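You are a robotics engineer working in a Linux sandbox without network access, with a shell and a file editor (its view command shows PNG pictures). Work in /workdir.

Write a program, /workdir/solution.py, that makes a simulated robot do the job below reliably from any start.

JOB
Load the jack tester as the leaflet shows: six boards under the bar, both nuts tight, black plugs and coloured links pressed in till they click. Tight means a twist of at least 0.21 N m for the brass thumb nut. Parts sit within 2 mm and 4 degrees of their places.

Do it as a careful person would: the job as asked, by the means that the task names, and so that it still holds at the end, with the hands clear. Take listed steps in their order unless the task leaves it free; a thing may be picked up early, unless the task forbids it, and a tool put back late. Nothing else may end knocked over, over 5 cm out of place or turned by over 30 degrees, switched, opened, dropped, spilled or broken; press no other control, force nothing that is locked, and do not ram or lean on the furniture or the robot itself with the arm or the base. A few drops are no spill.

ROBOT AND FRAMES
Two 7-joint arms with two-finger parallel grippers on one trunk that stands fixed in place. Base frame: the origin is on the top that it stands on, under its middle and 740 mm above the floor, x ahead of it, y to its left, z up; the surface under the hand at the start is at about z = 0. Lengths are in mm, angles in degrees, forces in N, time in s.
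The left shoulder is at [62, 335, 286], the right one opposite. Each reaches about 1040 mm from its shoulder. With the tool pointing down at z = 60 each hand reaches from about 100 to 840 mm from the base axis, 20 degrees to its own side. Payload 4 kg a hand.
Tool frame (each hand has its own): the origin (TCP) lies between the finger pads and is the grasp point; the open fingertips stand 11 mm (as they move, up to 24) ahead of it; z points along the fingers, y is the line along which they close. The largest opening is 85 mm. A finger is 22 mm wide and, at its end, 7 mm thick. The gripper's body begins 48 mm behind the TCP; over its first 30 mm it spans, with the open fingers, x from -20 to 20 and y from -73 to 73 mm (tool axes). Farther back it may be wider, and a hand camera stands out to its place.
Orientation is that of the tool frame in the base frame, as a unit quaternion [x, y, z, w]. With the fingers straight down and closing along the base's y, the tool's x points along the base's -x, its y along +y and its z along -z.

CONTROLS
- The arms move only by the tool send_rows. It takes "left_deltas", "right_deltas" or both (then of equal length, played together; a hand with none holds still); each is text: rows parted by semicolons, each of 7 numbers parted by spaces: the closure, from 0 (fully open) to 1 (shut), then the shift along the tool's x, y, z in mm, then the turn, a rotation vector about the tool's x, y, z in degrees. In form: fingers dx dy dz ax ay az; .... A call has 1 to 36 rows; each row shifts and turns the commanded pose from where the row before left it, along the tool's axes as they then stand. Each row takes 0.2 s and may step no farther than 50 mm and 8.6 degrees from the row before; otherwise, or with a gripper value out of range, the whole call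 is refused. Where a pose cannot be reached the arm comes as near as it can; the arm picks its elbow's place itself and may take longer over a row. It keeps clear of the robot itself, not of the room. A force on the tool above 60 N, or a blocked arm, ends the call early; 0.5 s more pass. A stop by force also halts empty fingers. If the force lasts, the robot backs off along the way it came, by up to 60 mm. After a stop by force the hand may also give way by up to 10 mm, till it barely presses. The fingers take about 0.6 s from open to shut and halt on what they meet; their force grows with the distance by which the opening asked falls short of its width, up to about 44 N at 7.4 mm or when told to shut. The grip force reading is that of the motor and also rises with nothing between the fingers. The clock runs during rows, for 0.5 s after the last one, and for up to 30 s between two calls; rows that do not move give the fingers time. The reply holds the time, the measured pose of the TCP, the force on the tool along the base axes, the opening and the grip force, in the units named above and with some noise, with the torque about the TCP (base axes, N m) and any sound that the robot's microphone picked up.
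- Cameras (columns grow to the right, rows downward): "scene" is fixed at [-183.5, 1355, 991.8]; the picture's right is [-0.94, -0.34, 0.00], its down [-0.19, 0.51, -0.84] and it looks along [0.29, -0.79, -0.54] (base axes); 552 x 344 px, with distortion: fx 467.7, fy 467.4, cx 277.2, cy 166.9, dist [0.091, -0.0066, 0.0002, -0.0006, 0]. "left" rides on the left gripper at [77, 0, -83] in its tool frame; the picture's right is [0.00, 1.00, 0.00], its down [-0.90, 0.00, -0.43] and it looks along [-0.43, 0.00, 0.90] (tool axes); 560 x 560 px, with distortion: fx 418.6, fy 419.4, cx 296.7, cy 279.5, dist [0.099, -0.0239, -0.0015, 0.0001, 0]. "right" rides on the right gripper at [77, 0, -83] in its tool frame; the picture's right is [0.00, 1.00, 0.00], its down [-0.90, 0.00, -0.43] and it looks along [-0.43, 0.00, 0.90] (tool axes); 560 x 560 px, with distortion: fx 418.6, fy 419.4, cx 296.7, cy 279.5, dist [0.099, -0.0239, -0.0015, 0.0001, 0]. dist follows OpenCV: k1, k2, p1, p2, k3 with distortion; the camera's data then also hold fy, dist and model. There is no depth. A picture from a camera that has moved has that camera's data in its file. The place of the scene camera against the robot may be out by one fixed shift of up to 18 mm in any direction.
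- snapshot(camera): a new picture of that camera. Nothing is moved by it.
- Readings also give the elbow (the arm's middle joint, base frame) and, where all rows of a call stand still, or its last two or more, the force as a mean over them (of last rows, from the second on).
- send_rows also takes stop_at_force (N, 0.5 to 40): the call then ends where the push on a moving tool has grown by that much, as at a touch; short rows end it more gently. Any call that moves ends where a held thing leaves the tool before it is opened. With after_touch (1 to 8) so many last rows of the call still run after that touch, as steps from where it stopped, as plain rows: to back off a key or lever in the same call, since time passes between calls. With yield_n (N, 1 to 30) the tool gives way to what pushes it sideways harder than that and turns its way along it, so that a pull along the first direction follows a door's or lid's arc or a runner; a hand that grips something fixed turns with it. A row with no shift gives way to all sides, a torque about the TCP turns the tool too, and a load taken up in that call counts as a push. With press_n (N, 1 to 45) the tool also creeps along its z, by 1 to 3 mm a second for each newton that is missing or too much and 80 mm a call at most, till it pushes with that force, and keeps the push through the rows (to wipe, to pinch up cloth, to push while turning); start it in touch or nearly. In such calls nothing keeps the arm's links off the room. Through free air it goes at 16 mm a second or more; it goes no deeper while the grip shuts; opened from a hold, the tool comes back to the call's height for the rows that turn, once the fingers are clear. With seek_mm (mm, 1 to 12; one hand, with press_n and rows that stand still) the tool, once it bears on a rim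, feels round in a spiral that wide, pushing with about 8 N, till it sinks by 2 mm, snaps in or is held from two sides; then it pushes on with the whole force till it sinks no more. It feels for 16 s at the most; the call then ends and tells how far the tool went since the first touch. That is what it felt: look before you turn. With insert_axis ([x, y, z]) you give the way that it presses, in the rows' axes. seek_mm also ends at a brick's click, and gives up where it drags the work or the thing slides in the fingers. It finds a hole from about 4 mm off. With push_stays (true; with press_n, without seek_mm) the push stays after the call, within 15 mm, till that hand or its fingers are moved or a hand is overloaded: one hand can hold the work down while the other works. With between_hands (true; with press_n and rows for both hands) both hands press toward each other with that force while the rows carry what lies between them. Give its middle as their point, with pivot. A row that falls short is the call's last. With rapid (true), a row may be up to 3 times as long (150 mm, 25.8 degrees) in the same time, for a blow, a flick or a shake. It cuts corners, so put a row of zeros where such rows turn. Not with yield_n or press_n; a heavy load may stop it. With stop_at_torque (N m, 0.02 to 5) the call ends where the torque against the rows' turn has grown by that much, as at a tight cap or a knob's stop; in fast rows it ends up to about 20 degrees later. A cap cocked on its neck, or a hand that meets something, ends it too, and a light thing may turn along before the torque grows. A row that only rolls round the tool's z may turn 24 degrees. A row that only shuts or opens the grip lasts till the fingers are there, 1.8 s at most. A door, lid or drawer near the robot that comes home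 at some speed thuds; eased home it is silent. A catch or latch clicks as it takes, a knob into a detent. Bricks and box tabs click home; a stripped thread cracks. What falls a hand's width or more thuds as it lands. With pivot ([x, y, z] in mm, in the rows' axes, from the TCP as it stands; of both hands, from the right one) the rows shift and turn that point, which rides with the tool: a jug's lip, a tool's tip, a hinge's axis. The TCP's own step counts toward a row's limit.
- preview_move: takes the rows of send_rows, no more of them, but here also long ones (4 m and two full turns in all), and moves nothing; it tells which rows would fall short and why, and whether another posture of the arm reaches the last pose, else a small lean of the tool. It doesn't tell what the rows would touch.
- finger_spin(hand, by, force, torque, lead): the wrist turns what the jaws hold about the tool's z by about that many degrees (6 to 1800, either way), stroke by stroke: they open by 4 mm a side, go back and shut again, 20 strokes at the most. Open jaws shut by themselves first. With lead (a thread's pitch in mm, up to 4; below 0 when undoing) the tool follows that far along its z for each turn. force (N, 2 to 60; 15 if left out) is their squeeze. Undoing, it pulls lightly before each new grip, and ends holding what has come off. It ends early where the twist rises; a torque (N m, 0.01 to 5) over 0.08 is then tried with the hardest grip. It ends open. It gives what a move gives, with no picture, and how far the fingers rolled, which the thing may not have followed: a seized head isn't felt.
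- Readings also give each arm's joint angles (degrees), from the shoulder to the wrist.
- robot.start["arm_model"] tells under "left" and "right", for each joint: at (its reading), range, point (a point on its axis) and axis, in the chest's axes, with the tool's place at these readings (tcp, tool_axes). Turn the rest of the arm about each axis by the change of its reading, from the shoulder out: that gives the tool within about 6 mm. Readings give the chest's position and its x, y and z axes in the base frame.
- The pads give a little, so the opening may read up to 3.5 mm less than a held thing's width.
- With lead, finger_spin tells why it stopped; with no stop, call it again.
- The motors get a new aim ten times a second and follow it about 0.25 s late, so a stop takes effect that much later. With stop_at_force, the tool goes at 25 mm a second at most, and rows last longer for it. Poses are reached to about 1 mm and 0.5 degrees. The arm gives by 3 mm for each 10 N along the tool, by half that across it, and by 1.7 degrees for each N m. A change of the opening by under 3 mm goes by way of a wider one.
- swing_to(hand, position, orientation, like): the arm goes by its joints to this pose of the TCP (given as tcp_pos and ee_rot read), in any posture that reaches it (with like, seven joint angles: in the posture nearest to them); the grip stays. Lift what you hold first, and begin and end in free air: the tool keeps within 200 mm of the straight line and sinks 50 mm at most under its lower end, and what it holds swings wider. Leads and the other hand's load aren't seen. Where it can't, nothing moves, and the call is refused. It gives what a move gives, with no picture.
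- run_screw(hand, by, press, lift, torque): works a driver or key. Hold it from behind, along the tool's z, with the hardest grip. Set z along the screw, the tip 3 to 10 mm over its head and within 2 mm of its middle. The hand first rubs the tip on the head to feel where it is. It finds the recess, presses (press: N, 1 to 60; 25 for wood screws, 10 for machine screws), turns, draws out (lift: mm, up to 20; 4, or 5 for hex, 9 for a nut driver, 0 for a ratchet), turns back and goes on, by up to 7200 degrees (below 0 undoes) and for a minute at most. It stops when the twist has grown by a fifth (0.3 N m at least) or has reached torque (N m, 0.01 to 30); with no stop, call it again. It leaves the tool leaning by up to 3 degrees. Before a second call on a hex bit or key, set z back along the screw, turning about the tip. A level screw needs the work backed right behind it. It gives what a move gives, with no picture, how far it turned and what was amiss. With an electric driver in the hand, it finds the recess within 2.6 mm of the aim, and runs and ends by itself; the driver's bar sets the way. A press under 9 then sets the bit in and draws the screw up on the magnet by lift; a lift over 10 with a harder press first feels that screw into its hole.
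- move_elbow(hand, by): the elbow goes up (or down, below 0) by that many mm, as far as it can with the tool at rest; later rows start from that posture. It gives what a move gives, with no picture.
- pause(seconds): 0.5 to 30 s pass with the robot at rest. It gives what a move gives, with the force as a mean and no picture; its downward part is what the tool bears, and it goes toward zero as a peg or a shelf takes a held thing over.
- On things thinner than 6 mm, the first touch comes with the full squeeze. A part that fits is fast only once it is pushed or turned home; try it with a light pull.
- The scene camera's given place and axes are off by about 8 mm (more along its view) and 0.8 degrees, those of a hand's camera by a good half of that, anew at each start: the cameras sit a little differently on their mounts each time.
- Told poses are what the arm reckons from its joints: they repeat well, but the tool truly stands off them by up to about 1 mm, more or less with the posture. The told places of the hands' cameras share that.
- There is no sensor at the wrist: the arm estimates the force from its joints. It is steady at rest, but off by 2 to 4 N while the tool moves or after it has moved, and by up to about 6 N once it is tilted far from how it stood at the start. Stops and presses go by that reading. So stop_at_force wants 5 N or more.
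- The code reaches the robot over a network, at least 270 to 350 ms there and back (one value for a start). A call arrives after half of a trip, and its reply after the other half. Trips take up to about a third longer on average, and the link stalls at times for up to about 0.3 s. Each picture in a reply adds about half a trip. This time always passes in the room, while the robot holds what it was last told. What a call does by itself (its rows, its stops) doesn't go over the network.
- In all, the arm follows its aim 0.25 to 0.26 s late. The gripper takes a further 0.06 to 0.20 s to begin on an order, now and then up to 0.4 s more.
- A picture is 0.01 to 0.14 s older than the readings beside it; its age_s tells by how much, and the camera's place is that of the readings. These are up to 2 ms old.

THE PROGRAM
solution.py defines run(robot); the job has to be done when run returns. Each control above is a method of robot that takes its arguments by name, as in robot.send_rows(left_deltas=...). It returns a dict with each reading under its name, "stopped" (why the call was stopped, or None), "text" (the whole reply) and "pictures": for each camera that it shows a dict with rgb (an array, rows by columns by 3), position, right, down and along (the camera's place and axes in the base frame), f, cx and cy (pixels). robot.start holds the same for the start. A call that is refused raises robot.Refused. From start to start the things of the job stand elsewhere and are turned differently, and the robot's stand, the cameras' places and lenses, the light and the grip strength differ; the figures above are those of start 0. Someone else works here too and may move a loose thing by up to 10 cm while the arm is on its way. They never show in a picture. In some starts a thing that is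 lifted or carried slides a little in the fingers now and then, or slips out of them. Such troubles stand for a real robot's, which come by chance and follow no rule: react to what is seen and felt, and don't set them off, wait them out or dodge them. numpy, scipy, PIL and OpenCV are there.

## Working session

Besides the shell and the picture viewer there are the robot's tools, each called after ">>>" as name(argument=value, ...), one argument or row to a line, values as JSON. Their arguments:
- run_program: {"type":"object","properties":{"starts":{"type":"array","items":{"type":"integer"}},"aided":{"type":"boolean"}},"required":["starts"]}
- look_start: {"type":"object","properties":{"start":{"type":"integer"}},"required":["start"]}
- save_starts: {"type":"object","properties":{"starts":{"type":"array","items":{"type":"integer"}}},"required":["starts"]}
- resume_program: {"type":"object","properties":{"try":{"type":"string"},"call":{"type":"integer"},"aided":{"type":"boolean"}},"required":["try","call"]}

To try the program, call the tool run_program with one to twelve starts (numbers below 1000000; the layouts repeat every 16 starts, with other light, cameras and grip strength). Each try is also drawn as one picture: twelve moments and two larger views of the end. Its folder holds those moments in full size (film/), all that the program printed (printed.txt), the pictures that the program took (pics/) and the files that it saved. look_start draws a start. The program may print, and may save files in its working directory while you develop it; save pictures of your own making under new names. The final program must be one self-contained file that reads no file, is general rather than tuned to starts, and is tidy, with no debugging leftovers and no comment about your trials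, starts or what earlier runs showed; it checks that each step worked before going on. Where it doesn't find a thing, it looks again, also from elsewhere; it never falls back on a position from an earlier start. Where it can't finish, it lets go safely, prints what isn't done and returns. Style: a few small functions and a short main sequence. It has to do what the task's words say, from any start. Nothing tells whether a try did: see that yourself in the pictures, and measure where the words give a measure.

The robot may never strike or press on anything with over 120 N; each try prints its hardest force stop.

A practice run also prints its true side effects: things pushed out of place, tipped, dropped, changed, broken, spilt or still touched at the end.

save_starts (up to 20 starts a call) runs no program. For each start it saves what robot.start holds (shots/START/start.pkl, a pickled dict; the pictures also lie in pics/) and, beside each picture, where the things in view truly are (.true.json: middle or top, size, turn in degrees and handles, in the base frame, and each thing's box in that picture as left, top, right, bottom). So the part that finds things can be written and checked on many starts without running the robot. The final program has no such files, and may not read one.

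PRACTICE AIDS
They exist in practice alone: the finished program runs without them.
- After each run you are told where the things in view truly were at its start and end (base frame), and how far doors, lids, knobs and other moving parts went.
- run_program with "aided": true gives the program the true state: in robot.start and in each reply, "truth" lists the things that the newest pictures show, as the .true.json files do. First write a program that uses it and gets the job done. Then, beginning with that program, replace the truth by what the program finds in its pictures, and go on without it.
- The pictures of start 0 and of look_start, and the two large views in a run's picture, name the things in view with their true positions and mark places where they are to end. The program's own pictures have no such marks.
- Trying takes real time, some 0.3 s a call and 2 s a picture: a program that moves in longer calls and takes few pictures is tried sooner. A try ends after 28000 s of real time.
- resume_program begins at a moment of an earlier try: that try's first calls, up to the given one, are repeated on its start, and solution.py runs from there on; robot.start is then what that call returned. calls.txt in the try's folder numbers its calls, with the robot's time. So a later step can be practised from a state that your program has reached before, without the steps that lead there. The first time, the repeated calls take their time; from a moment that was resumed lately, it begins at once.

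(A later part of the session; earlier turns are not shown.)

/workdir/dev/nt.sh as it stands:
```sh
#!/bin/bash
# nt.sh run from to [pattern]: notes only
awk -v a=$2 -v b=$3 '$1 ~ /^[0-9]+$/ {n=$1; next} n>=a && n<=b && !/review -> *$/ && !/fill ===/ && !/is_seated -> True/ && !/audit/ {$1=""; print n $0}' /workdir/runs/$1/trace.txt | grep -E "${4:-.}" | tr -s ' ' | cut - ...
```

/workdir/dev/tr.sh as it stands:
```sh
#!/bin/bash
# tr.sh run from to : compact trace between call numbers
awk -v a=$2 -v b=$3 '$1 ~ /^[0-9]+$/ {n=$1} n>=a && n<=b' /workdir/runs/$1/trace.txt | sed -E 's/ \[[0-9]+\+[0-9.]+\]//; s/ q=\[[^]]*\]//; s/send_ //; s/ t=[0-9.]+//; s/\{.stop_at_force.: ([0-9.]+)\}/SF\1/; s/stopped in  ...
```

>>> run_program(
  starts=[32,34,35,36,38,39,40,41,42,43,62],
  aided=true,
)

```text
start 32: the program ran to its end; ended at 2666 s after 992 calls; force stops 0; side effects: none; picture: runs/017_start32/film.png
truly, at the start (base frame, mm): jack board middle [370.0, 186.0, 15.0], turned -15.0 degrees; jack board middle [272.0, 264.0, 15.0], turned -79.0 degrees; jack board middle [217.0, 321.0, 14.0], turned -106.0 degrees; jack board middle [171.0, -56.0, 9.0], turned -70.0 degrees; jack board middle [409.0, 327.0, 13.0], turned -152.0 degrees; jack board middle [280.0, 386.0, 9.0], turned 135.0 degrees; clamp bar middle [486.0, -59.0, 8.0], turned -87.0 degrees; brass thumb nut middle [487.0, -295.0, 8.0], turned 119.0 degrees; brass thumb nut middle [206.0, -203.0, 14.0], turned 72.0 degrees; black test plug middle [90.0, -46.0, 7.0], turned -71.0 degrees; black test plug middle [91.0, -166.0, 7.0], turned 153.0 degrees; black test plug middle [445.0, -303.0, 6.0], turned 90.0 degrees; black test plug middle [480.0, -245.0, 7.0], turned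 -110.0 degrees; black test plug middle [218.0, -107.0, 7.0], turned 100.0 degrees; black test plug middle [413.0, -54.0, 7.0], turned 167.0 degrees; blue link plug middle [406.0, -141.0, 20.0], turned 110.0 degrees
truly, at the end (base frame, mm): jack board middle [289.0, 96.0, 45.0], turned -90.0 degrees; jack board middle [289.0, 55.0, 45.0], turned -90.0 degrees; jack board middle [289.0, 15.0, 45.0], turned -90.0 degrees; jack board middle [289.0, -105.0, 45.0], turned -90.0 degrees; jack board middle [289.0, -25.0, 45.0], turned -90.0 degrees; jack board middle [289.0, -65.0, 45.0], turned -90.0 degrees; clamp bar middle [297.0, -5.0, 50.0], turned -90.0 degrees; brass thumb nut middle [297.0, 137.0, 62.0], turned 169.0 degrees; brass thumb nut middle [297.0, -147.0, 62.0], turned 44.0 degrees; black test plug middle [297.0, -65.0, 62.0], turned -50.0 degrees; black test plug middle [297.0, 96.0, 62.0], turned -120.0 degrees; black test plug middle [297.0, 15.0, 62.0], turned -138.0 degrees; black test plug middle [297.0, 55.0, 62.0], turned -57.0 degrees; black test plug middle [297.0, -25.0, 62.0], turned -107.0 degrees; black test plug middle [297.0, -105.0, 62.0], turned -77.0 degrees; red link plug middle [360.0, 85.0, 43.0], turned 90.0 degrees
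The tester is loaded.
real 2461 s, cpu 95 s

start 34: the program ran to its end; ended at 2408 s after 924 calls; force stops 0; side effects: none; picture: runs/017_start34/film.png
truly, at the start (base frame, mm): jack board middle [111.0, 213.0, 9.0], turned -1.0 degrees; jack board middle [300.0, 306.0, 15.0], turned 147.0 degrees; jack board middle [482.0, 316.0, 9.0], turned -180.0 degrees; jack board middle [483.0, 468.0, 9.0], turned 70.0 degrees; jack board middle [435.0, 382.0, 13.0], turned -26.0 degrees; jack board middle [383.0, 508.0, 9.0], turned -171.0 degrees; clamp bar middle [455.0, 95.0, 21.0], turned -90.0 degrees; brass thumb nut middle [409.0, -22.0, 8.0], turned -48.0 degrees; brass thumb nut middle [408.0, 105.0, 8.0], turned 116.0 degrees; black test plug middle [435.0, -241.0, 6.0], turned -135.0 degrees; black test plug middle [135.0, -78.0, 7.0], turned -61.0 degrees; black test plug middle [446.0, -100.0, 7.0], turned 38.0 degrees; black test plug middle [532.0, -175.0, 7.0], turned -155.0 degrees; black test plug middle [118.0, 5.0, 7.0], turned 67.0 degrees; black test plug middle [277.0, -249.0, 6.0], turned -91.0 degrees; red link plug middle [408.0, -74.0, 7.0], turned 0.0 degrees
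truly, at the end (base frame, mm): jack board middle [289.0, -5.0, 45.0], turned -90.0 degrees; jack board middle [289.0, 35.0, 45.0], turned -90.0 degrees; jack board middle [289.0, 115.0, 45.0], turned -90.0 degrees; jack board middle [289.0, 155.0, 45.0], turned -90.0 degrees; jack board middle [289.0, 75.0, 45.0], turned -90.0 degrees; jack board middle [289.0, 195.0, 45.0], turned -90.0 degrees; clamp bar middle [297.0, 94.0, 50.0], turned -90.0 degrees; brass thumb nut middle [297.0, -47.0, 62.0], turned -62.0 degrees; brass thumb nut middle [297.0, 237.0, 62.0], turned 108.0 degrees; black test plug middle [297.0, 115.0, 62.0], turned -22.0 degrees; black test plug middle [297.0, 155.0, 62.0], turned 158.0 degrees; black test plug middle [297.0, 195.0, 62.0], turned 109.0 degrees; black test plug middle [297.0, 75.0, 62.0], turned -89.0 degrees; black test plug middle [297.0, -5.0, 62.0], turned 131.0 degrees; black test plug middle [297.0, 35.0, 62.0], turned 100.0 degrees; red link plug middle [360.0, 185.0, 43.0], turned -90.0 degrees
The tester is loaded.
real 2243 s, cpu 88 s

start 35: the program ran to its end; ended at 2140 s after 840 calls; force stops 0; side effects: none; picture: runs/017_start35/film.png
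truly, at the start (base frame, mm): jack board middle [367.0, 367.0, 9.0], turned 149.0 degrees; jack board middle [442.0, 347.0, 9.0], turned -3.0 degrees; jack board middle [282.0, 254.0, 15.0], turned 23.0 degrees; jack board middle [174.0, 150.0, 9.0], turned 161.0 degrees; jack board middle [358.0, 237.0, 15.0], turned 136.0 degrees; jack board middle [444.0, 197.0, 9.0], turned -53.0 degrees; clamp bar middle [455.0, -5.0, 21.0], turned -90.0 degrees; brass thumb nut middle [427.0, -336.0, 8.0], turned -110.0 degrees; brass thumb nut middle [459.0, -260.0, 8.0], turned 142.0 degrees; black test plug middle [511.0, -201.0, 7.0], turned -138.0 degrees; black test plug middle [127.0, -52.0, 7.0], turned 147.0 degrees; black test plug middle [368.0, -187.0, 14.0], turned -65.0 degrees; black test plug middle [202.0, -103.0, 7.0], turned -32.0 degrees; yellow link plug middle [201.0, 69.0, 20.0], turned 156.0 degrees; blue link plug middle [408.0, -65.0, 20.0], turned 7.0 degrees; leaflet middle [587.0, 84.0, 133.0], turned -89.0 degrees
truly, at the end (base frame, mm): jack board middle [289.0, -105.0, 45.0], turned -90.0 degrees; jack board middle [289.0, 16.0, 45.0], turned -90.0 degrees; jack board middle [289.0, 96.0, 45.0], turned -90.0 degrees; jack board middle [289.0, 55.0, 45.0], turned -90.0 degrees; jack board middle [289.0, -25.0, 45.0], turned -90.0 degrees; jack board middle [289.0, -65.0, 45.0], turned -90.0 degrees; clamp bar middle [298.0, -5.0, 50.0], turned -90.0 degrees; brass thumb nut middle [297.0, 137.0, 62.0], turned -63.0 degrees; brass thumb nut middle [297.0, -147.0, 62.0], turned 80.0 degrees; black test plug middle [297.0, -25.0, 62.0], turned -154.0 degrees; black test plug middle [297.0, 55.0, 62.0], turned 66.0 degrees; black test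 plug middle [297.0, 16.0, 62.0], turned -138.0 degrees; black test plug middle [297.0, -105.0, 62.0], turned 70.0 degrees; black test plug middle [297.0, 96.0, 62.0], turned -55.0 degrees; black test plug middle [297.0, -65.0, 62.0], turned -149.0 degrees; red link plug middle [360.0, 85.0, 43.0], turned 90.0 degrees
solution.py:166: RuntimeWarning: overflow encountered in divide
  cut = -(planes[:, :3] @ eye + planes[:, 3]).astype(np.float32)[:, None] / rate
The tester is loaded.
real 2017 s, cpu 91 s

start 36: the program ran to its end; ended at 2342 s after 905 calls; force stops 0; side effects: none; picture: runs/017_start36/film.png
truly, at the start (base frame, mm): jack board middle [126.0, 191.0, 9.0], turned 23.0 degrees; jack board middle [252.0, 307.0, 9.0], turned -180.0 degrees; jack board middle [284.0, 149.0, 15.0], turned 176.0 degrees; jack board middle [192.0, -4.0, 9.0], turned 115.0 degrees; jack board middle [422.0, 46.0, 12.0], turned 159.0 degrees; jack board middle [480.0, 110.0, 9.0], turned 171.0 degrees; clamp bar middle [483.0, -160.0, 12.0], turned 88.0 degrees; brass thumb nut middle [192.0, -359.0, 8.0], turned -131.0 degrees; brass thumb nut middle [443.0, -381.0, 8.0], turned -133.0 degrees; black test plug middle [209.0, -88.0, 7.0], turned -103.0 degrees; black test plug middle [177.0, -445.0, 7.0], turned 85.0 degrees; black test plug middle [296.0, -286.0, 14.0], turned -31.0 degrees; black test plug middle [442.0, -302.0, 6.0], turned -168.0 degrees; black test plug middle [130.0, -134.0, 7.0], turned -10.0 degrees; black test plug middle [544.0, -359.0, 7.0], turned -130.0 degrees; red link plug middle [166.0, -302.0, 20.0], turned 122.0 degrees
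truly, at the end (base frame, mm): jack board middle [289.0, -5.0, 45.0], turned -89.0 degrees; jack board middle [289.0, -205.0, 45.0], turned -90.0 degrees; jack board middle [289.0, -45.0, 45.0], turned -90.0 degrees; jack board middle [289.0, -85.0, 45.0], turned -90.0 degrees; jack board middle [289.0, -165.0, 45.0], turned -90.0 degrees; jack board middle [289.0, -125.0, 45.0], turned -90.0 degrees; clamp bar middle [298.0, -105.0, 50.0], turned 90.0 degrees; brass thumb nut middle [297.0, -247.0, 62.0], turned -146.0 degrees; brass thumb nut middle [297.0, 37.0, 62.0], turned -89.0 degrees; black test plug middle [297.0, -125.0, 62.0], turned -70.0 degrees; black test plug middle [297.0, -5.0, 62.0], turned -98.0 degrees; black test plug middle [297.0, -85.0, 62.0], turned -125.0 degrees; black test plug middle [297.0, -205.0, 62.0], turned -136.0 degrees; black test plug middle [297.0, -165.0, 62.0], turned 137.0 degrees; black test plug middle [297.0, -45.0, 62.0], turned -59.0 degrees; red link plug middle [360.0, -15.0, 43.0], turned 90.0 degrees
The tester is loaded.
real 2181 s, cpu 94 s

start 38: the program ran to its end; ended at 2510 s after 937 calls; force stops 0; side effects: none; picture: runs/017_start38/film.png
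truly, at the start (base frame, mm): jack board middle [386.0, 369.0, 9.0], turned -6.0 degrees; jack board middle [303.0, 253.0, 15.0], turned -47.0 degrees; jack board middle [295.0, 356.0, 9.0], turned 29.0 degrees; jack board middle [86.0, 205.0, 9.0], turned 25.0 degrees; jack board middle [480.0, 223.0, 9.0], turned 153.0 degrees; jack board middle [473.0, 294.0, 9.0], turned 141.0 degrees; clamp bar middle [455.0, -5.0, 21.0], turned -90.0 degrees; brass thumb nut middle [205.0, -119.0, 8.0], turned -37.0 degrees; brass thumb nut middle [175.0, -316.0, 8.0], turned 176.0 degrees; black test plug middle [186.0, -399.0, 7.0], turned 96.0 degrees; black test plug middle [238.0, -190.0, 7.0], turned 91.0 degrees; black test plug middle [160.0, 68.0, 7.0], turned -111.0 degrees; black test plug middle [156.0, -269.0, 7.0], turned -110.0 degrees; black test plug middle [362.0, -336.0, 7.0], turned 96.0 degrees; black test plug middle [399.0, -134.0, 7.0], turned 167.0 degrees; red link plug middle [441.0, -246.0, 7.0], turned -150.0 degrees
truly, at the end (base frame, mm): jack board middle [289.0, 96.0, 45.0], turned -90.0 degrees; jack board middle [289.0, -25.0, 45.0], turned -90.0 degrees; jack board middle [289.0, -64.0, 45.0], turned -90.0 degrees; jack board middle [289.0, -105.0, 45.0], turned -90.0 degrees; jack board middle [289.0, 16.0, 45.0], turned -90.0 degrees; jack board middle [289.0, 56.0, 45.0], turned -90.0 degrees; clamp bar middle [297.0, -5.0, 50.0], turned -90.0 degrees; brass thumb nut middle [297.0, 137.0, 62.0], turned -25.0 degrees; brass thumb nut middle [297.0, -147.0, 62.0], turned -74.0 degrees; black test plug middle [297.0, 96.0, 62.0], turned -123.0 degrees; black test plug middle [297.0, -105.0, 62.0], turned 119.0 degrees; black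 test plug middle [297.0, 56.0, 62.0], turned -115.0 degrees; black test plug middle [297.0, 16.0, 62.0], turned -165.0 degrees; black test plug middle [297.0, -25.0, 62.0], turned -88.0 degrees; black test plug middle [297.0, -64.0, 62.0], turned -158.0 degrees; red link plug middle [360.0, 85.0, 43.0], turned 90.0 degrees
The tester is loaded.
real 2277 s, cpu 91 s

start 39: the program ran to its end; ended at 2511 s after 968 calls; force stops 0; side effects: none; picture: runs/017_start39/film.png
truly, at the start (base frame, mm): jack board middle [376.0, 328.0, 13.0], turned -174.0 degrees; jack board middle [137.0, 103.0, 9.0], turned 173.0 degrees; jack board middle [152.0, 257.0, 9.0], turned 75.0 degrees; jack board middle [478.0, 269.0, 9.0], turned -160.0 degrees; jack board middle [408.0, 146.0, 9.0], turned -171.0 degrees; jack board middle [272.0, 203.0, 15.0], turned -143.0 degrees; clamp bar middle [455.0, -5.0, 21.0], turned -90.0 degrees; brass thumb nut middle [210.0, -202.0, 11.0], turned 175.0 degrees; brass thumb nut middle [180.0, -336.0, 8.0], turned 38.0 degrees; black test plug middle [496.0, -71.0, 7.0], turned 148.0 degrees; black test plug middle [131.0, -99.0, 7.0], turned -97.0 degrees; black test plug middle [500.0, -298.0, 7.0], turned -50.0 degrees; black test plug middle [383.0, -185.0, 7.0], turned -117.0 degrees; black test plug middle [161.0, 30.0, 7.0], turned -109.0 degrees; black test plug middle [121.0, -231.0, 7.0], turned 111.0 degrees; red link plug middle [266.0, -356.0, 20.0], turned 117.0 degrees
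truly, at the end (base frame, mm): jack board middle [289.0, 15.0, 45.0], turned -90.0 degrees; jack board middle [289.0, 55.0, 45.0], turned -90.0 degrees; jack board middle [289.0, -105.0, 45.0], turned -90.0 degrees; jack board middle [289.0, -25.0, 45.0], turned -90.0 degrees; jack board middle [289.0, -65.0, 45.0], turned -90.0 degrees; jack board middle [289.0, 96.0, 45.0], turned -90.0 degrees; clamp bar middle [297.0, -4.0, 50.0], turned -90.0 degrees; brass thumb nut middle [297.0, 137.0, 62.0], turned -94.0 degrees; brass thumb nut middle [297.0, -147.0, 62.0], turned -3.0 degrees; black test plug middle [297.0, -65.0, 62.0], turned -79.0 degrees; black test plug middle [297.0, -25.0, 62.0], turned -46.0 degrees; black test plug middle [297.0, 55.0, 62.0], turned -117.0 degrees; black test plug middle [298.0, -105.0, 62.0], turned 95.0 degrees; black test plug middle [297.0, 15.0, 62.0], turned 172.0 degrees; black test plug middle [297.0, 96.0, 62.0], turned -120.0 degrees; red link plug middle [360.0, 85.0, 43.0], turned -90.0 degrees
The tester is loaded.
real 2245 s, cpu 88 s

start 40: the program ran to its end; ended at 2371 s after 888 calls; force stops 0; side effects: none; picture: runs/017_start40/film.png
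truly, at the start (base frame, mm): jack board middle [211.0, -21.0, 9.0], turned 61.0 degrees; jack board middle [327.0, 144.0, 15.0], turned 179.0 degrees; jack board middle [242.0, 229.0, 13.0], turned 55.0 degrees; jack board middle [53.0, 172.0, 9.0], turned 63.0 degrees; jack board middle [123.0, 17.0, 9.0], turned 155.0 degrees; jack board middle [475.0, 151.0, 9.0], turned 24.0 degrees; clamp bar middle [455.0, -105.0, 21.0], turned -90.0 degrees; brass thumb nut middle [434.0, -411.0, 8.0], turned 61.0 degrees; brass thumb nut middle [202.0, -407.0, 8.0], turned 166.0 degrees; black test plug middle [215.0, -183.0, 7.0], turned -88.0 degrees; black test plug middle [161.0, -356.0, 7.0], turned -117.0 degrees; black test plug middle [517.0, -391.0, 7.0], turned 3.0 degrees; black test plug middle [277.0, -290.0, 6.0], turned 103.0 degrees; black test plug middle [348.0, -440.0, 7.0], turned 69.0 degrees; black test plug middle [279.0, -457.0, 7.0], turned -107.0 degrees; red link plug middle [444.0, -307.0, 7.0], turned -42.0 degrees
truly, at the end (base frame, mm): jack board middle [289.0, -85.0, 45.0], turned -90.0 degrees; jack board middle [289.0, -5.0, 45.0], turned -89.0 degrees; jack board middle [289.0, -205.0, 45.0], turned -89.0 degrees; jack board middle [289.0, -165.0, 45.0], turned -89.0 degrees; jack board middle [289.0, -125.0, 45.0], turned -90.0 degrees; jack board middle [289.0, -45.0, 45.0], turned -90.0 degrees; clamp bar middle [297.0, -105.0, 50.0], turned -90.0 degrees; brass thumb nut middle [297.0, 37.0, 62.0], turned 112.0 degrees; brass thumb nut middle [297.0, -247.0, 62.0], turned -80.0 degrees; black test plug middle [297.0, -45.0, 62.0], turned -35.0 degrees; black test plug middle [297.0, -85.0, 62.0], turned -141.0 degrees;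 black test plug middle [297.0, -5.0, 62.0], turned -119.0 degrees; black test plug middle [297.0, -125.0, 62.0], turned 16.0 degrees; black test plug middle [297.0, -165.0, 62.0], turned -80.0 degrees; black test plug middle [297.0, -205.0, 62.0], turned -62.0 degrees; red link plug middle [360.0, -15.0, 43.0], turned -90.0 degrees
The tester is loaded.
real 2158 s, cpu 84 s

start 41: the program ran to its end; ended at 2087 s after 781 calls; force stops 0; side effects: none; picture: runs/017_start41/film.png
truly, at the start (base frame, mm): jack board middle [292.0, 206.0, 15.0], turned 66.0 degrees; jack board middle [190.0, 293.0, 9.0], turned -65.0 degrees; jack board middle [165.0, -90.0, 9.0], turned 100.0 degrees; jack board middle [100.0, 37.0, 9.0], turned 57.0 degrees; jack board middle [386.0, 223.0, 14.0], turned -150.0 degrees; clamp bar middle [463.0, 110.0, 15.0], turned 94.0 degrees; brass thumb nut middle [195.0, -143.0, 8.0], turned -85.0 degrees; brass thumb nut middle [456.0, -195.0, 13.0], turned -107.0 degrees; black test plug middle [376.0, -286.0, 18.0], turned 107.0 degrees; black test plug middle [540.0, -365.0, 7.0], turned -11.0 degrees; black test plug middle [584.0, -398.0, 7.0], turned 10.0 degrees; black test plug middle [75.0, -226.0, 7.0], turned -83.0 degrees; black test plug middle [479.0, -426.0, 7.0], turned 82.0 degrees; red link plug middle [151.0, -231.0, 20.0], turned -55.0 degrees; yellow link plug middle [198.0, -347.0, 7.0], turned 146.0 degrees; blue link plug middle [451.0, -283.0, 20.0], turned 82.0 degrees
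truly, at the end (base frame, mm): jack board middle [289.0, -4.0, 45.0], turned -90.0 degrees; jack board middle [289.0, -165.0, 45.0], turned -90.0 degrees; jack board middle [289.0, -85.0, 45.0], turned -90.0 degrees; jack board middle [289.0, -205.0, 45.0], turned -90.0 degrees; jack board middle [289.0, -45.0, 45.0], turned -90.0 degrees; jack board middle [289.0, -125.0, 45.0], turned -90.0 degrees; clamp bar middle [297.0, -105.0, 50.0], turned 90.0 degrees; brass thumb nut middle [297.0, 37.0, 62.0], turned -87.0 degrees; brass thumb nut middle [297.0, -247.0, 62.0], turned -144.0 degrees; black test plug middle [297.0, -205.0, 62.0], turned 15.0 degrees; black test plug middle [297.0, -85.0, 62.0], turned -130.0 degrees; black test plug middle [297.0, -4.0, 62.0], turned -140.0 degrees; black test plug middle [297.0, -124.0, 62.0], turned -124.0 degrees; black test plug middle [297.0, -165.0, 62.0], turned -66.0 degrees; black test plug middle [297.0, -45.0, 62.0], turned -139.0 degrees; red link plug middle [360.0, -15.0, 43.0], turned -90.0 degrees
solution.py:166: RuntimeWarning: overflow encountered in divide
  cut = -(planes[:, :3] @ eye + planes[:, 3]).astype(np.float32)[:, None] / rate
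The tester is loaded.
real 1966 s, cpu 88 s

start 42: the program ran to its end; ended at 2162 s after 810 calls; force stops 0; side effects: none; picture: runs/017_start42/film.png
truly, at the start (base frame, mm): jack board middle [413.0, 405.0, 9.0], turned -52.0 degrees; jack board middle [228.0, 347.0, 9.0], turned -102.0 degrees; jack board middle [187.0, 23.0, 9.0], turned 130.0 degrees; jack board middle [68.0, 85.0, 9.0], turned -139.0 degrees; jack board middle [511.0, 234.0, 9.0], turned -81.0 degrees; jack board middle [168.0, 107.0, 9.0], turned -19.0 degrees; clamp bar middle [455.0, -5.0, 21.0], turned -90.0 degrees; brass thumb nut middle [434.0, -357.0, 8.0], turned 34.0 degrees; brass thumb nut middle [295.0, -238.0, 25.0], turned -82.0 degrees; black test plug middle [255.0, -348.0, 6.0], turned -179.0 degrees; black test plug middle [186.0, -80.0, 7.0], turned -75.0 degrees; black test plug middle [354.0, -363.0, 6.0], turned 95.0 degrees; black test plug middle [185.0, -138.0, 7.0], turned 98.0 degrees; black test plug middle [348.0, -186.0, 18.0], turned 137.0 degrees; black test plug middle [217.0, -282.0, 24.0], turned 175.0 degrees; red link plug middle [163.0, -291.0, 20.0], turned -48.0 degrees
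truly, at the end (base frame, mm): jack board middle [289.0, 15.0, 45.0], turned -90.0 degrees; jack board middle [289.0, -105.0, 45.0], turned -90.0 degrees; jack board middle [289.0, 55.0, 45.0], turned -90.0 degrees; jack board middle [289.0, -65.0, 45.0], turned -90.0 degrees; jack board middle [289.0, 95.0, 45.0], turned -90.0 degrees; jack board middle [289.0, -25.0, 45.0], turned -90.0 degrees; clamp bar middle [297.0, -4.0, 50.0], turned -90.0 degrees; brass thumb nut middle [297.0, -147.0, 62.0], turned 57.0 degrees; brass thumb nut middle [297.0, 137.0, 62.0], turned -73.0 degrees; black test plug middle [297.0, 15.0, 62.0], turned 23.0 degrees; black test plug middle [297.0, 95.0, 62.0], turned 156.0 degrees; black test plug middle [297.0, -65.0, 62.0], turned -177.0 degrees; black test plug middle [297.0, -25.0, 62.0], turned -141.0 degrees; black test plug middle [297.0, -105.0, 62.0], turned 93.0 degrees; black test plug middle [297.0, 55.0, 62.0], turned -163.0 degrees; red link plug middle [360.0, 85.0, 43.0], turned -90.0 degrees
The tester is loaded.
real 2084 s, cpu 80 s

start 43: the program ran to its end; ended at 2473 s after 939 calls; force stops 0; side effects: none; picture: runs/017_start43/film.png
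truly, at the start (base frame, mm): jack board middle [401.0, 621.0, 14.0], turned -72.0 degrees; jack board middle [329.0, 486.0, 14.0], turned -92.0 degrees; jack board middle [325.0, 697.0, 9.0], turned 152.0 degrees; jack board middle [89.0, 646.0, 9.0], turned -130.0 degrees; clamp bar middle [485.0, 133.0, 7.0], turned -89.0 degrees; brass thumb nut middle [442.0, -60.0, 8.0], turned -79.0 degrees; brass thumb nut middle [175.0, -16.0, 8.0], turned -135.0 degrees; black test plug middle [225.0, 189.0, 7.0], turned -159.0 degrees; black test plug middle [260.0, -3.0, 25.0], turned 80.0 degrees; black test plug middle [277.0, 115.0, 7.0], turned 112.0 degrees; black test plug middle [104.0, 13.0, 7.0], turned 15.0 degrees; black test plug middle [442.0, 127.0, 6.0], turned 51.0 degrees; black test plug middle [414.0, 258.0, 8.0], turned 56.0 degrees; red link plug middle [194.0, 61.0, 7.0], turned 108.0 degrees; yellow link plug middle [155.0, 191.0, 20.0], turned -140.0 degrees; black push rivet middle [370.0, -97.0, 12.0], turned -90.0 degrees
truly, at the end (base frame, mm): jack board middle [289.0, 316.0, 45.0], turned -90.0 degrees; jack board middle [289.0, 275.0, 45.0], turned -90.0 degrees; jack board middle [289.0, 396.0, 45.0], turned -90.0 degrees; jack board middle [289.0, 236.0, 45.0], turned -90.0 degrees; jack board middle [289.0, 355.0, 45.0], turned -89.0 degrees; jack board middle [289.0, 195.0, 45.0], turned -89.0 degrees; clamp bar middle [297.0, 296.0, 50.0], turned -90.0 degrees; brass thumb nut middle [297.0, 437.0, 62.0], turned -31.0 degrees; brass thumb nut middle [297.0, 153.0, 62.0], turned -123.0 degrees; black test plug middle [297.0, 195.0, 62.0], turned -47.0 degrees; black test plug middle [297.0, 275.0, 62.0], turned 124.0 degrees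; black test plug middle [297.0, 236.0, 62.0], turned 60.0 degrees; black test plug middle [297.0, 355.0, 62.0], turned -134.0 degrees; black test plug middle [297.0, 316.0, 62.0], turned 132.0 degrees; black test plug middle [297.0, 396.0, 62.0], turned 164.0 degrees; red link plug middle [360.0, 385.0, 43.0], turned 90.0 degrees
solution.py:166: RuntimeWarning: overflow encountered in divide
  cut = -(planes[:, :3] @ eye + planes[:, 3]).astype(np.float32)[:, None] / rate
The tester is loaded.
real 2283 s, cpu 99 s

start 62: the program ran to its end; ended at 2070 s after 739 calls; force stops 0; side effects: none; picture: runs/017_start62/film.png
truly, at the start (base frame, mm): jack board middle [172.0, 901.0, 9.0], turned 77.0 degrees; jack board middle [126.0, 660.0, 9.0], turned -70.0 degrees; jack board middle [438.0, 887.0, 9.0], turned -175.0 degrees; jack board middle [140.0, 725.0, 9.0], turned 116.0 degrees; jack board middle [464.0, 735.0, 9.0], turned 0.0 degrees; jack board middle [295.0, 750.0, 15.0], turned -14.0 degrees; clamp bar middle [455.0, 495.0, 21.0], turned -90.0 degrees; brass thumb nut middle [209.0, 219.0, 11.0], turned -16.0 degrees; brass thumb nut middle [267.0, 159.0, 8.0], turned -113.0 degrees; black test plug middle [164.0, 559.0, 7.0], turned 84.0 degrees; black test plug middle [462.0, 251.0, 7.0], turned -62.0 degrees; black test plug middle [382.0, 318.0, 7.0], turned 97.0 degrees; black test plug middle [443.0, 122.0, 7.0], turned -63.0 degrees; black test plug middle [320.0, 197.0, 25.0], turned -100.0 degrees; red link plug middle [105.0, 439.0, 20.0], turned -158.0 degrees; yellow link plug middle [128.0, 251.0, 20.0], turned -103.0 degrees
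truly, at the end (base frame, mm): jack board middle [289.0, 435.0, 45.0], turned -90.0 degrees; jack board middle [289.0, 476.0, 45.0], turned -90.0 degrees; jack board middle [289.0, 395.0, 45.0], turned -90.0 degrees; jack board middle [289.0, 515.0, 45.0], turned -90.0 degrees; jack board middle [289.0, 595.0, 45.0], turned -90.0 degrees; jack board middle [288.0, 555.0, 45.0], turned -90.0 degrees; clamp bar middle [297.0, 496.0, 50.0], turned -90.0 degrees; brass thumb nut middle [297.0, 637.0, 62.0], turned -56.0 degrees; brass thumb nut middle [297.0, 353.0, 62.0], turned 67.0 degrees; black test plug middle [297.0, 515.0, 62.0], turned 66.0 degrees; black test plug middle [297.0, 436.0, 62.0], turned -164.0 degrees; black test plug middle [297.0, 475.0, 62.0], turned -143.0 degrees; black test plug middle [297.0, 395.0, 62.0], turned -100.0 degrees; black test plug middle [296.0, 555.0, 62.0], turned -150.0 degrees; black test plug middle [297.0, 595.0, 62.0], turned -44.0 degrees; red link plug middle [360.0, 585.0, 43.0], turned -90.0 degrees
The tester is loaded.
real 1936 s, cpu 78 s
```

```bash
cd /workdir/dev; mkdir -p ../keep; cp -r src ../keep/src_017; cp core.py ../keep/solution_017.py; cat > sb.sh <<'E'
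#!/bin/bash
# sb.sh BATCH: setbacks
for d in $(ls -v ../runs | grep ^$1); do echo "${d#*start}: $(./nt.sh $d 0 9999 'PRINT' | sed 's/PRINT Trying again: //; s/the //g; s/fingers did not get/miss/; s/there is no room to grip/noroom/; s/slipped out of fingers/SLIP/; s/is where one was expected/gone/; s/PRINT The tester is//' | awk '{k=$2" "$3" "$4; if(k!=p) printf " | %s",$0; else printf "+"; p=k}' | cut -c1-420)"; done
E
chmod +x sb.sh; ./sb.sh 017; python3 picks.py 017 | cut -c1-130; ls ../runs/017_start32; du -sh ../runs; df -h /workdir | tail -1
```

```text
32:  | 49 miss board. | 227 no board gone. | 394 nut SLIP. | 411 no nut gone. | 986  loaded.
34:  | 492 miss plug. | 646 no plug gone. | 919  loaded.
35:  | 114 miss board. | 318 nut SLIP. | 329 no nut gone. | 832  loaded.
36:  | 210 miss board. | 218 no board gone. | 899  loaded.
38:  | 380 nut SLIP. | 934  loaded.
39:  | 617 there is no way to put plug down. | 700 plug SLIP. | 720 no plug gone. | 753 plug SLIP. | 815 blue link SLIP. | 960  loaded.
40:  | 678 miss plug. | 880  loaded.
41:  | 298 nut SLIP. | 310 no nut gone. | 773  loaded.
42:  | 801  loaded.
43:  | 183 board is not seen in its place. | 231 miss board. | 295 no board gone. | 518 plug SLIP. | 574 plug does not come free. | 937  loaded.
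62:  | 736  loaded.
32:38 board[-144,-51,0]t0s0.88 w11 gap21 tilt0 short0.3 gap0.0 dz0.1 
32:374 nut[-109,-198,14]t90s0.83 w28 gap38 tilt30 short0.6 gap27.1 dz0.0 nut slipped out of the
34:481 plug[-197,-91,7]t90s0.81 w13 gap23 tilt30 short0.1 gap0.0 dz-0.1 
35:104 board[52,372,0]t0s0.88 w11 gap21 tilt0 short0.0 gap0.0 dz0.1 
35:306 nut[144,-255,7]t0s0.96 w28 gap38 tilt0 short0.4 gap27.6 dz0.2 nut slipped out of the
36:193 board[-64,412,0]t0s0.81 w11 gap21 tilt0 short0.3 gap0.0 dz0.1 
38:370 nut[221,-301,8]t0s0.85 w28 gap38 tilt0 short0.3 gap27.6 dz0.1 nut slipped out of the
39:604 plug[181,-66,7]t92s0.76 w13 gap17 tilt2 short-0.1 gap13.2 dz0.4       # PRINT Trying a
39:687 plug[68,-180,7]t90s0.88 w43 gap63 tilt0 skew[ 0 -24 ] short-0.3 gap41.2 dz-0.1 plug slipped out of th
39:741 plug[260,361,6]t90s0.83 w13 gap23 tilt30 short-0.3 gap12.8 dz0.3 plug slipped out of th
39:807 bluelink[88,-336,17]t106s0.82 w39 gap49 tilt29 short-0.4 gap38.8 dz-0.1 blue link slipped out 
40:664 plug[-36,-352,8]t92s0.80 w43 gap49 tilt15 skew[ 0 -6 ] short0.3 gap30.5 dz1.7 
41:286 nut[141,-90,13]t0s0.98 w28 gap38 tilt0 short0.0 gap27.5 dz-0.6 nut slipped out of the
43:217 board[-204,194,0]t0s0.83 w11 gap21 tilt30 short0.5 gap0.0 dz0.1 
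43:503 plug[-55,-298,25]t0s0.83 w13 gap23 tilt15 short0.0 gap12.9 dz0.2 plug slipped out of th
43:558 plug[-63,-298,26]t7s0.80 w13 gap23 tilt17 short-0.3 gap12.9 dz0.3 plug does not come fre
calls.pkl
calls.txt
film
film.png
pics
printed.txt
raw
solution.py
states
trace.txt
15G	../runs
/dev/vda        252G   17G   65G  21% /
```

View /workdir/runs/017_start43/film.png

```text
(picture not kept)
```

```bash
cd /workdir/dev; ./tr.sh 017_start43 503 518 210; echo; ./tr.sh 017_start43 563 574 210
```

```text
503 snaps l
      # review -> 
      # take plug[-55,-298,25]t0s0.83
      # take_hold left w13 gap23 cost1.0 tilt15 skew[0. 0.] at[259.4  -6.9  46.3]
504 l n=1  p=[236.3,-9.7,90.6] F=[0.0,-0.2,0.5] gap=22.4/0.0 
505 swing l  p=[256.0,-25.1,113.8] F=[-0.6,-1.8,0.3] gap=22.4/0.1 
506 l n=5  p=[258.1,-16.7,85.2] F=[0.0,-1.9,1.0] gap=22.4/0.1 
507 l n=3  p=[258.0,-16.8,85.3] F=[-0.7,-1.3,1.1] gap=22.4/0.0 
508 l n=3  p=[256.3,-16.9,85.5] F=[-0.3,-2.8,0.6] gap=22.4/0.0 
509 l n=3  p=[257.9,-16.6,84.3] F=[-0.6,-2.6,0.8] gap=22.4/0.1 
510 l n=3  p=[257.3,-17.2,85.1] F=[0.8,-1.7,0.3] gap=22.4/0.1 
511 l n=12 SF8 p=[259.0,-6.6,46.3] F=[-1.5,-2.0,0.6] gap=22.4/0.0 
512 l n=1  p=[259.3,-6.9,46.5] F=[0.1,-0.9,-0.7] gap=12.9/35.2 
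513 l n=25 {'press_n': 22,'insert_axis': [-0.16120676419111005,-0.9857108051405619,-0.04885271546369373]} p=[254.4,-9.7,48.4] F=[23.2,-4.6,-1.1] gap=12.3/36.2 
514 l n=25 {'press_n': 22,'insert_axis': [-0.1504124399639366,-0.9860186138996614,-0.07171743823844443]} p=[250.8,-9.4,49.8] F=[19.1,-5.2,-5.1] gap=13.2/35.0 
515 l n=25 {'press_n': 22,'insert_axis': [-0.14899306809952245,-0.9865888715139004,-0.06665931490212063]} p=[250.5,-6.1,49.0] F=[20.5,1.4,6.0] gap=12.9/34.5 
516 l n=15 {'press_n': 1,'insert_axis': [-0.1460358196545974,-0.9862944122353212,-0.07679109174371664]} p=[252.1,-6.1,47.8] F=[0.6,0.4,3.5] gap=12.9/34.5 
517 l n=6 SF25 p=[253.3,-2.7,57.8] F=[5.1,3.6,-4.4] gap=12.9/34.2 
518 l n=5  p=[249.7,-7.3,86.9] F=[-0.6,-1.1,1.2] gap=0.0/27.9 STOP4: the held thing left the tool
      # PRINT Trying again: the plug slipped out of the fingers.

563 l n=3  p=[244.3,-16.9,85.4] F=[-0.5,-1.3,0.2] gap=23.2/0.0 
564 l n=3  p=[242.8,-16.9,85.3] F=[-2.0,-1.6,0.2] gap=23.2/0.1 
565 l n=3  p=[243.4,-16.3,84.3] F=[-2.3,-1.8,-1.8] gap=23.2/0.1 
566 l n=12 SF8 p=[248.9,-6.7,46.5] F=[-1.9,-2.8,-0.8] gap=23.2/0.0 
567 l n=1  p=[249.1,-6.7,46.8] F=[-1.2,-2.5,-0.5] gap=12.9/34.0 
568 l n=25 {'press_n': 22,'insert_axis': [0.004491893030167355,0.9914878368874414,-0.13012183598945604]} p=[247.5,-1.3,47.9] F=[21.6,3.4,-0.1] gap=12.9/33.7 
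569 l n=25 {'press_n': 22,'insert_axis': [-0.01151345412895342,0.9876355802207796,-0.15634385519100136]} p=[247.4,-0.8,48.0] F=[21.5,8.4,2.1] gap=13.2/34.0 
570 l n=15 {'press_n': 1,'insert_axis': [-0.010106889253921034,0.986723799868606,-0.16209254628905037]} p=[249.4,-5.6,46.1] F=[0.8,-1.0,-1.2] gap=12.9/35.8 
571 l n=6 SF25 p=[248.5,-5.8,55.3] F=[-2.0,0.5,1.6] gap=12.9/35.0 STOP6
572 l n=1  p=[248.6,-7.1,53.4] F=[-1.2,-1.7,-0.6] gap=19.6/0.0 
573 l n=6  p=[239.6,-24.7,120.8] F=[-1.1,-1.5,-1.6] gap=19.6/0.0 
574 l n=1  p=[239.7,-24.5,120.4] F=[-0.9,-1.0,-1.1] gap=85.1/0.1 
      # PRINT Trying again: the plug does not come free.
      # fill === plug y=60
```

```bash
cd /workdir/dev; ./nt.sh 017_start43 150 200; echo; ./tr.sh 017_start39 610 622 170; echo; ./tr.sh 017_start39 692 700 170; ./nt.sh 017_start39 700 770 'review|take'
```

```text
154 measure_load -> board lean0 nv2 s0.37 [-0.2 0. 0.2 -0. 1.2 -4.8]
160 lower -> [-0.7 -0.1 1.9 -0.1 -0. -0. ]
161 set_in -> True [ 0.2 0.3 0.7 -0.1 -0. -0.2]
166 is_seated -> False
172 is_seated -> False
183 is_seated -> False
183 PRINT Trying again: the board is not seen in its place.
187 take board[-26,-22,38]t6s0.76
187 take_hold left w11 gap21 cost1.6 tilt10 skew[0. 0.] at[297.8 273.6 75.2]
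200 measure_load -> board lean15 nv2 s0.64 [ 0.5 0.1 -0.2 0.1 -0.3 -0.2]

610 r n=3  p=[501.8,-64.6,66.4] F=[1.1,1.1,-0.3] gap=16.4/0.0 
611 r n=3  p=[501.8,-64.6,66.5] F=[0.7,1.1,-0.4] gap=16.4/0.0 
612 r n=3  p=[501.7,-64.2,65.4] F=[1.0,2.2,0.1] gap=16.4/0.1 
613 r n=3  p=[501.7,-64.2,65.4] F=[0.8,2.2,0.3] gap=16.4/0.1 
614 r n=12 SF8 p=[500.4,-65.4,26.1] F=[1.6,0.3,0.4] gap=16.4/0.1 
615 r n=1  p=[500.4,-65.5,26.5] F=[1.0,1.1,-0.5] gap=13.2/41.3 
616 r n=6 SF25 p=[500.4,-65.5,41.6] F=[0.6,1.4,-0.6] gap=12.8/40.1 
617 r n=5  p=[500.5,-64.8,81.2] F=[1.0,-1.2,0.0] gap=12.8/40.9 
      # lay_down 
      # PRINT Trying again: there is no way to put the plug down.
      # lay_down 
618 r n=18 SF6 p=[500.3,-65.3,26.3] F=[0.7,1.8,0.6] gap=12.8/40.6 STOP13
619 r n=1  p=[500.3,-65.4,26.2] F=[0.5,1.2,-0.4] gap=19.6/0.0 
620 r n=6  p=[501.8,-63.0,96.1] F=[1.3,1.5,-0.6] gap=19.6/0.1 
621 r n=1  p=[501.7,-62.7,95.9] F=[0.8,1.2,-0.5] gap=84.8/0.0 
      # fill === plug y=-60
622 r n=5  p=[500.6,-33.4,120.7] F=[0.4,-0.5,1.0] gap=84.8/0.0 

692 l n=3  p=[383.1,-185.2,64.5] F=[-2.2,0.1,1.0] gap=62.4/0.1 
693 l n=3  p=[382.6,-185.4,64.3] F=[-0.8,-0.1,0.2] gap=62.4/0.1 
694 l n=3  p=[382.6,-185.4,64.2] F=[-1.0,0.0,-0.1] gap=62.4/0.1 
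695 l n=12 SF8 p=[383.1,-185.2,24.2] F=[-1.4,-0.4,1.3] gap=62.4/0.0 
696 l n=1  p=[383.0,-185.2,24.1] F=[-1.6,-0.2,1.3] gap=41.2/40.6 
697 l n=6 SF25 p=[382.5,-184.9,39.7] F=[-0.3,-1.9,1.0] gap=41.2/40.8 
698 l n=5  p=[382.2,-185.8,79.5] F=[-0.3,0.4,-0.9] gap=41.2/40.4 
      # lay_down 
699 swing l  p=[556.2,294.9,329.0] F=[-0.6,0.4,-0.4] gap=41.2/41.2 
700 swing l  p=[573.3,293.5,227.5] F=[-1.4,0.6,-1.4] gap=0.0/30.4 stopped (left hand): the held thing left the tool
      # PRINT Trying again: the plug slipped out of the fingers.
720 review -> +plug[347,356,7]t92s0.77
724 take plug[347,356,7]t90s0.83
724 take_hold left w13 gap23 cost0.7 tilt0 skew[0. 0.] at[659.4 346.5 25.5]
741 take plug[260,361,6]t90s0.83
741 take_hold left w13 gap23 cost3.1 tilt30 skew[0. 0.] at[565.7 342. 27.8]
760 review -> -plug[237,350,61]t83s0.00 +plug[256,361,6]t90s0.76
760 take plug[256,361,6]t90s0.76
760 take_hold left w13 gap23 cost4.7 tilt45 skew[0. 0.] at[560.3 339.9 26.2]
```

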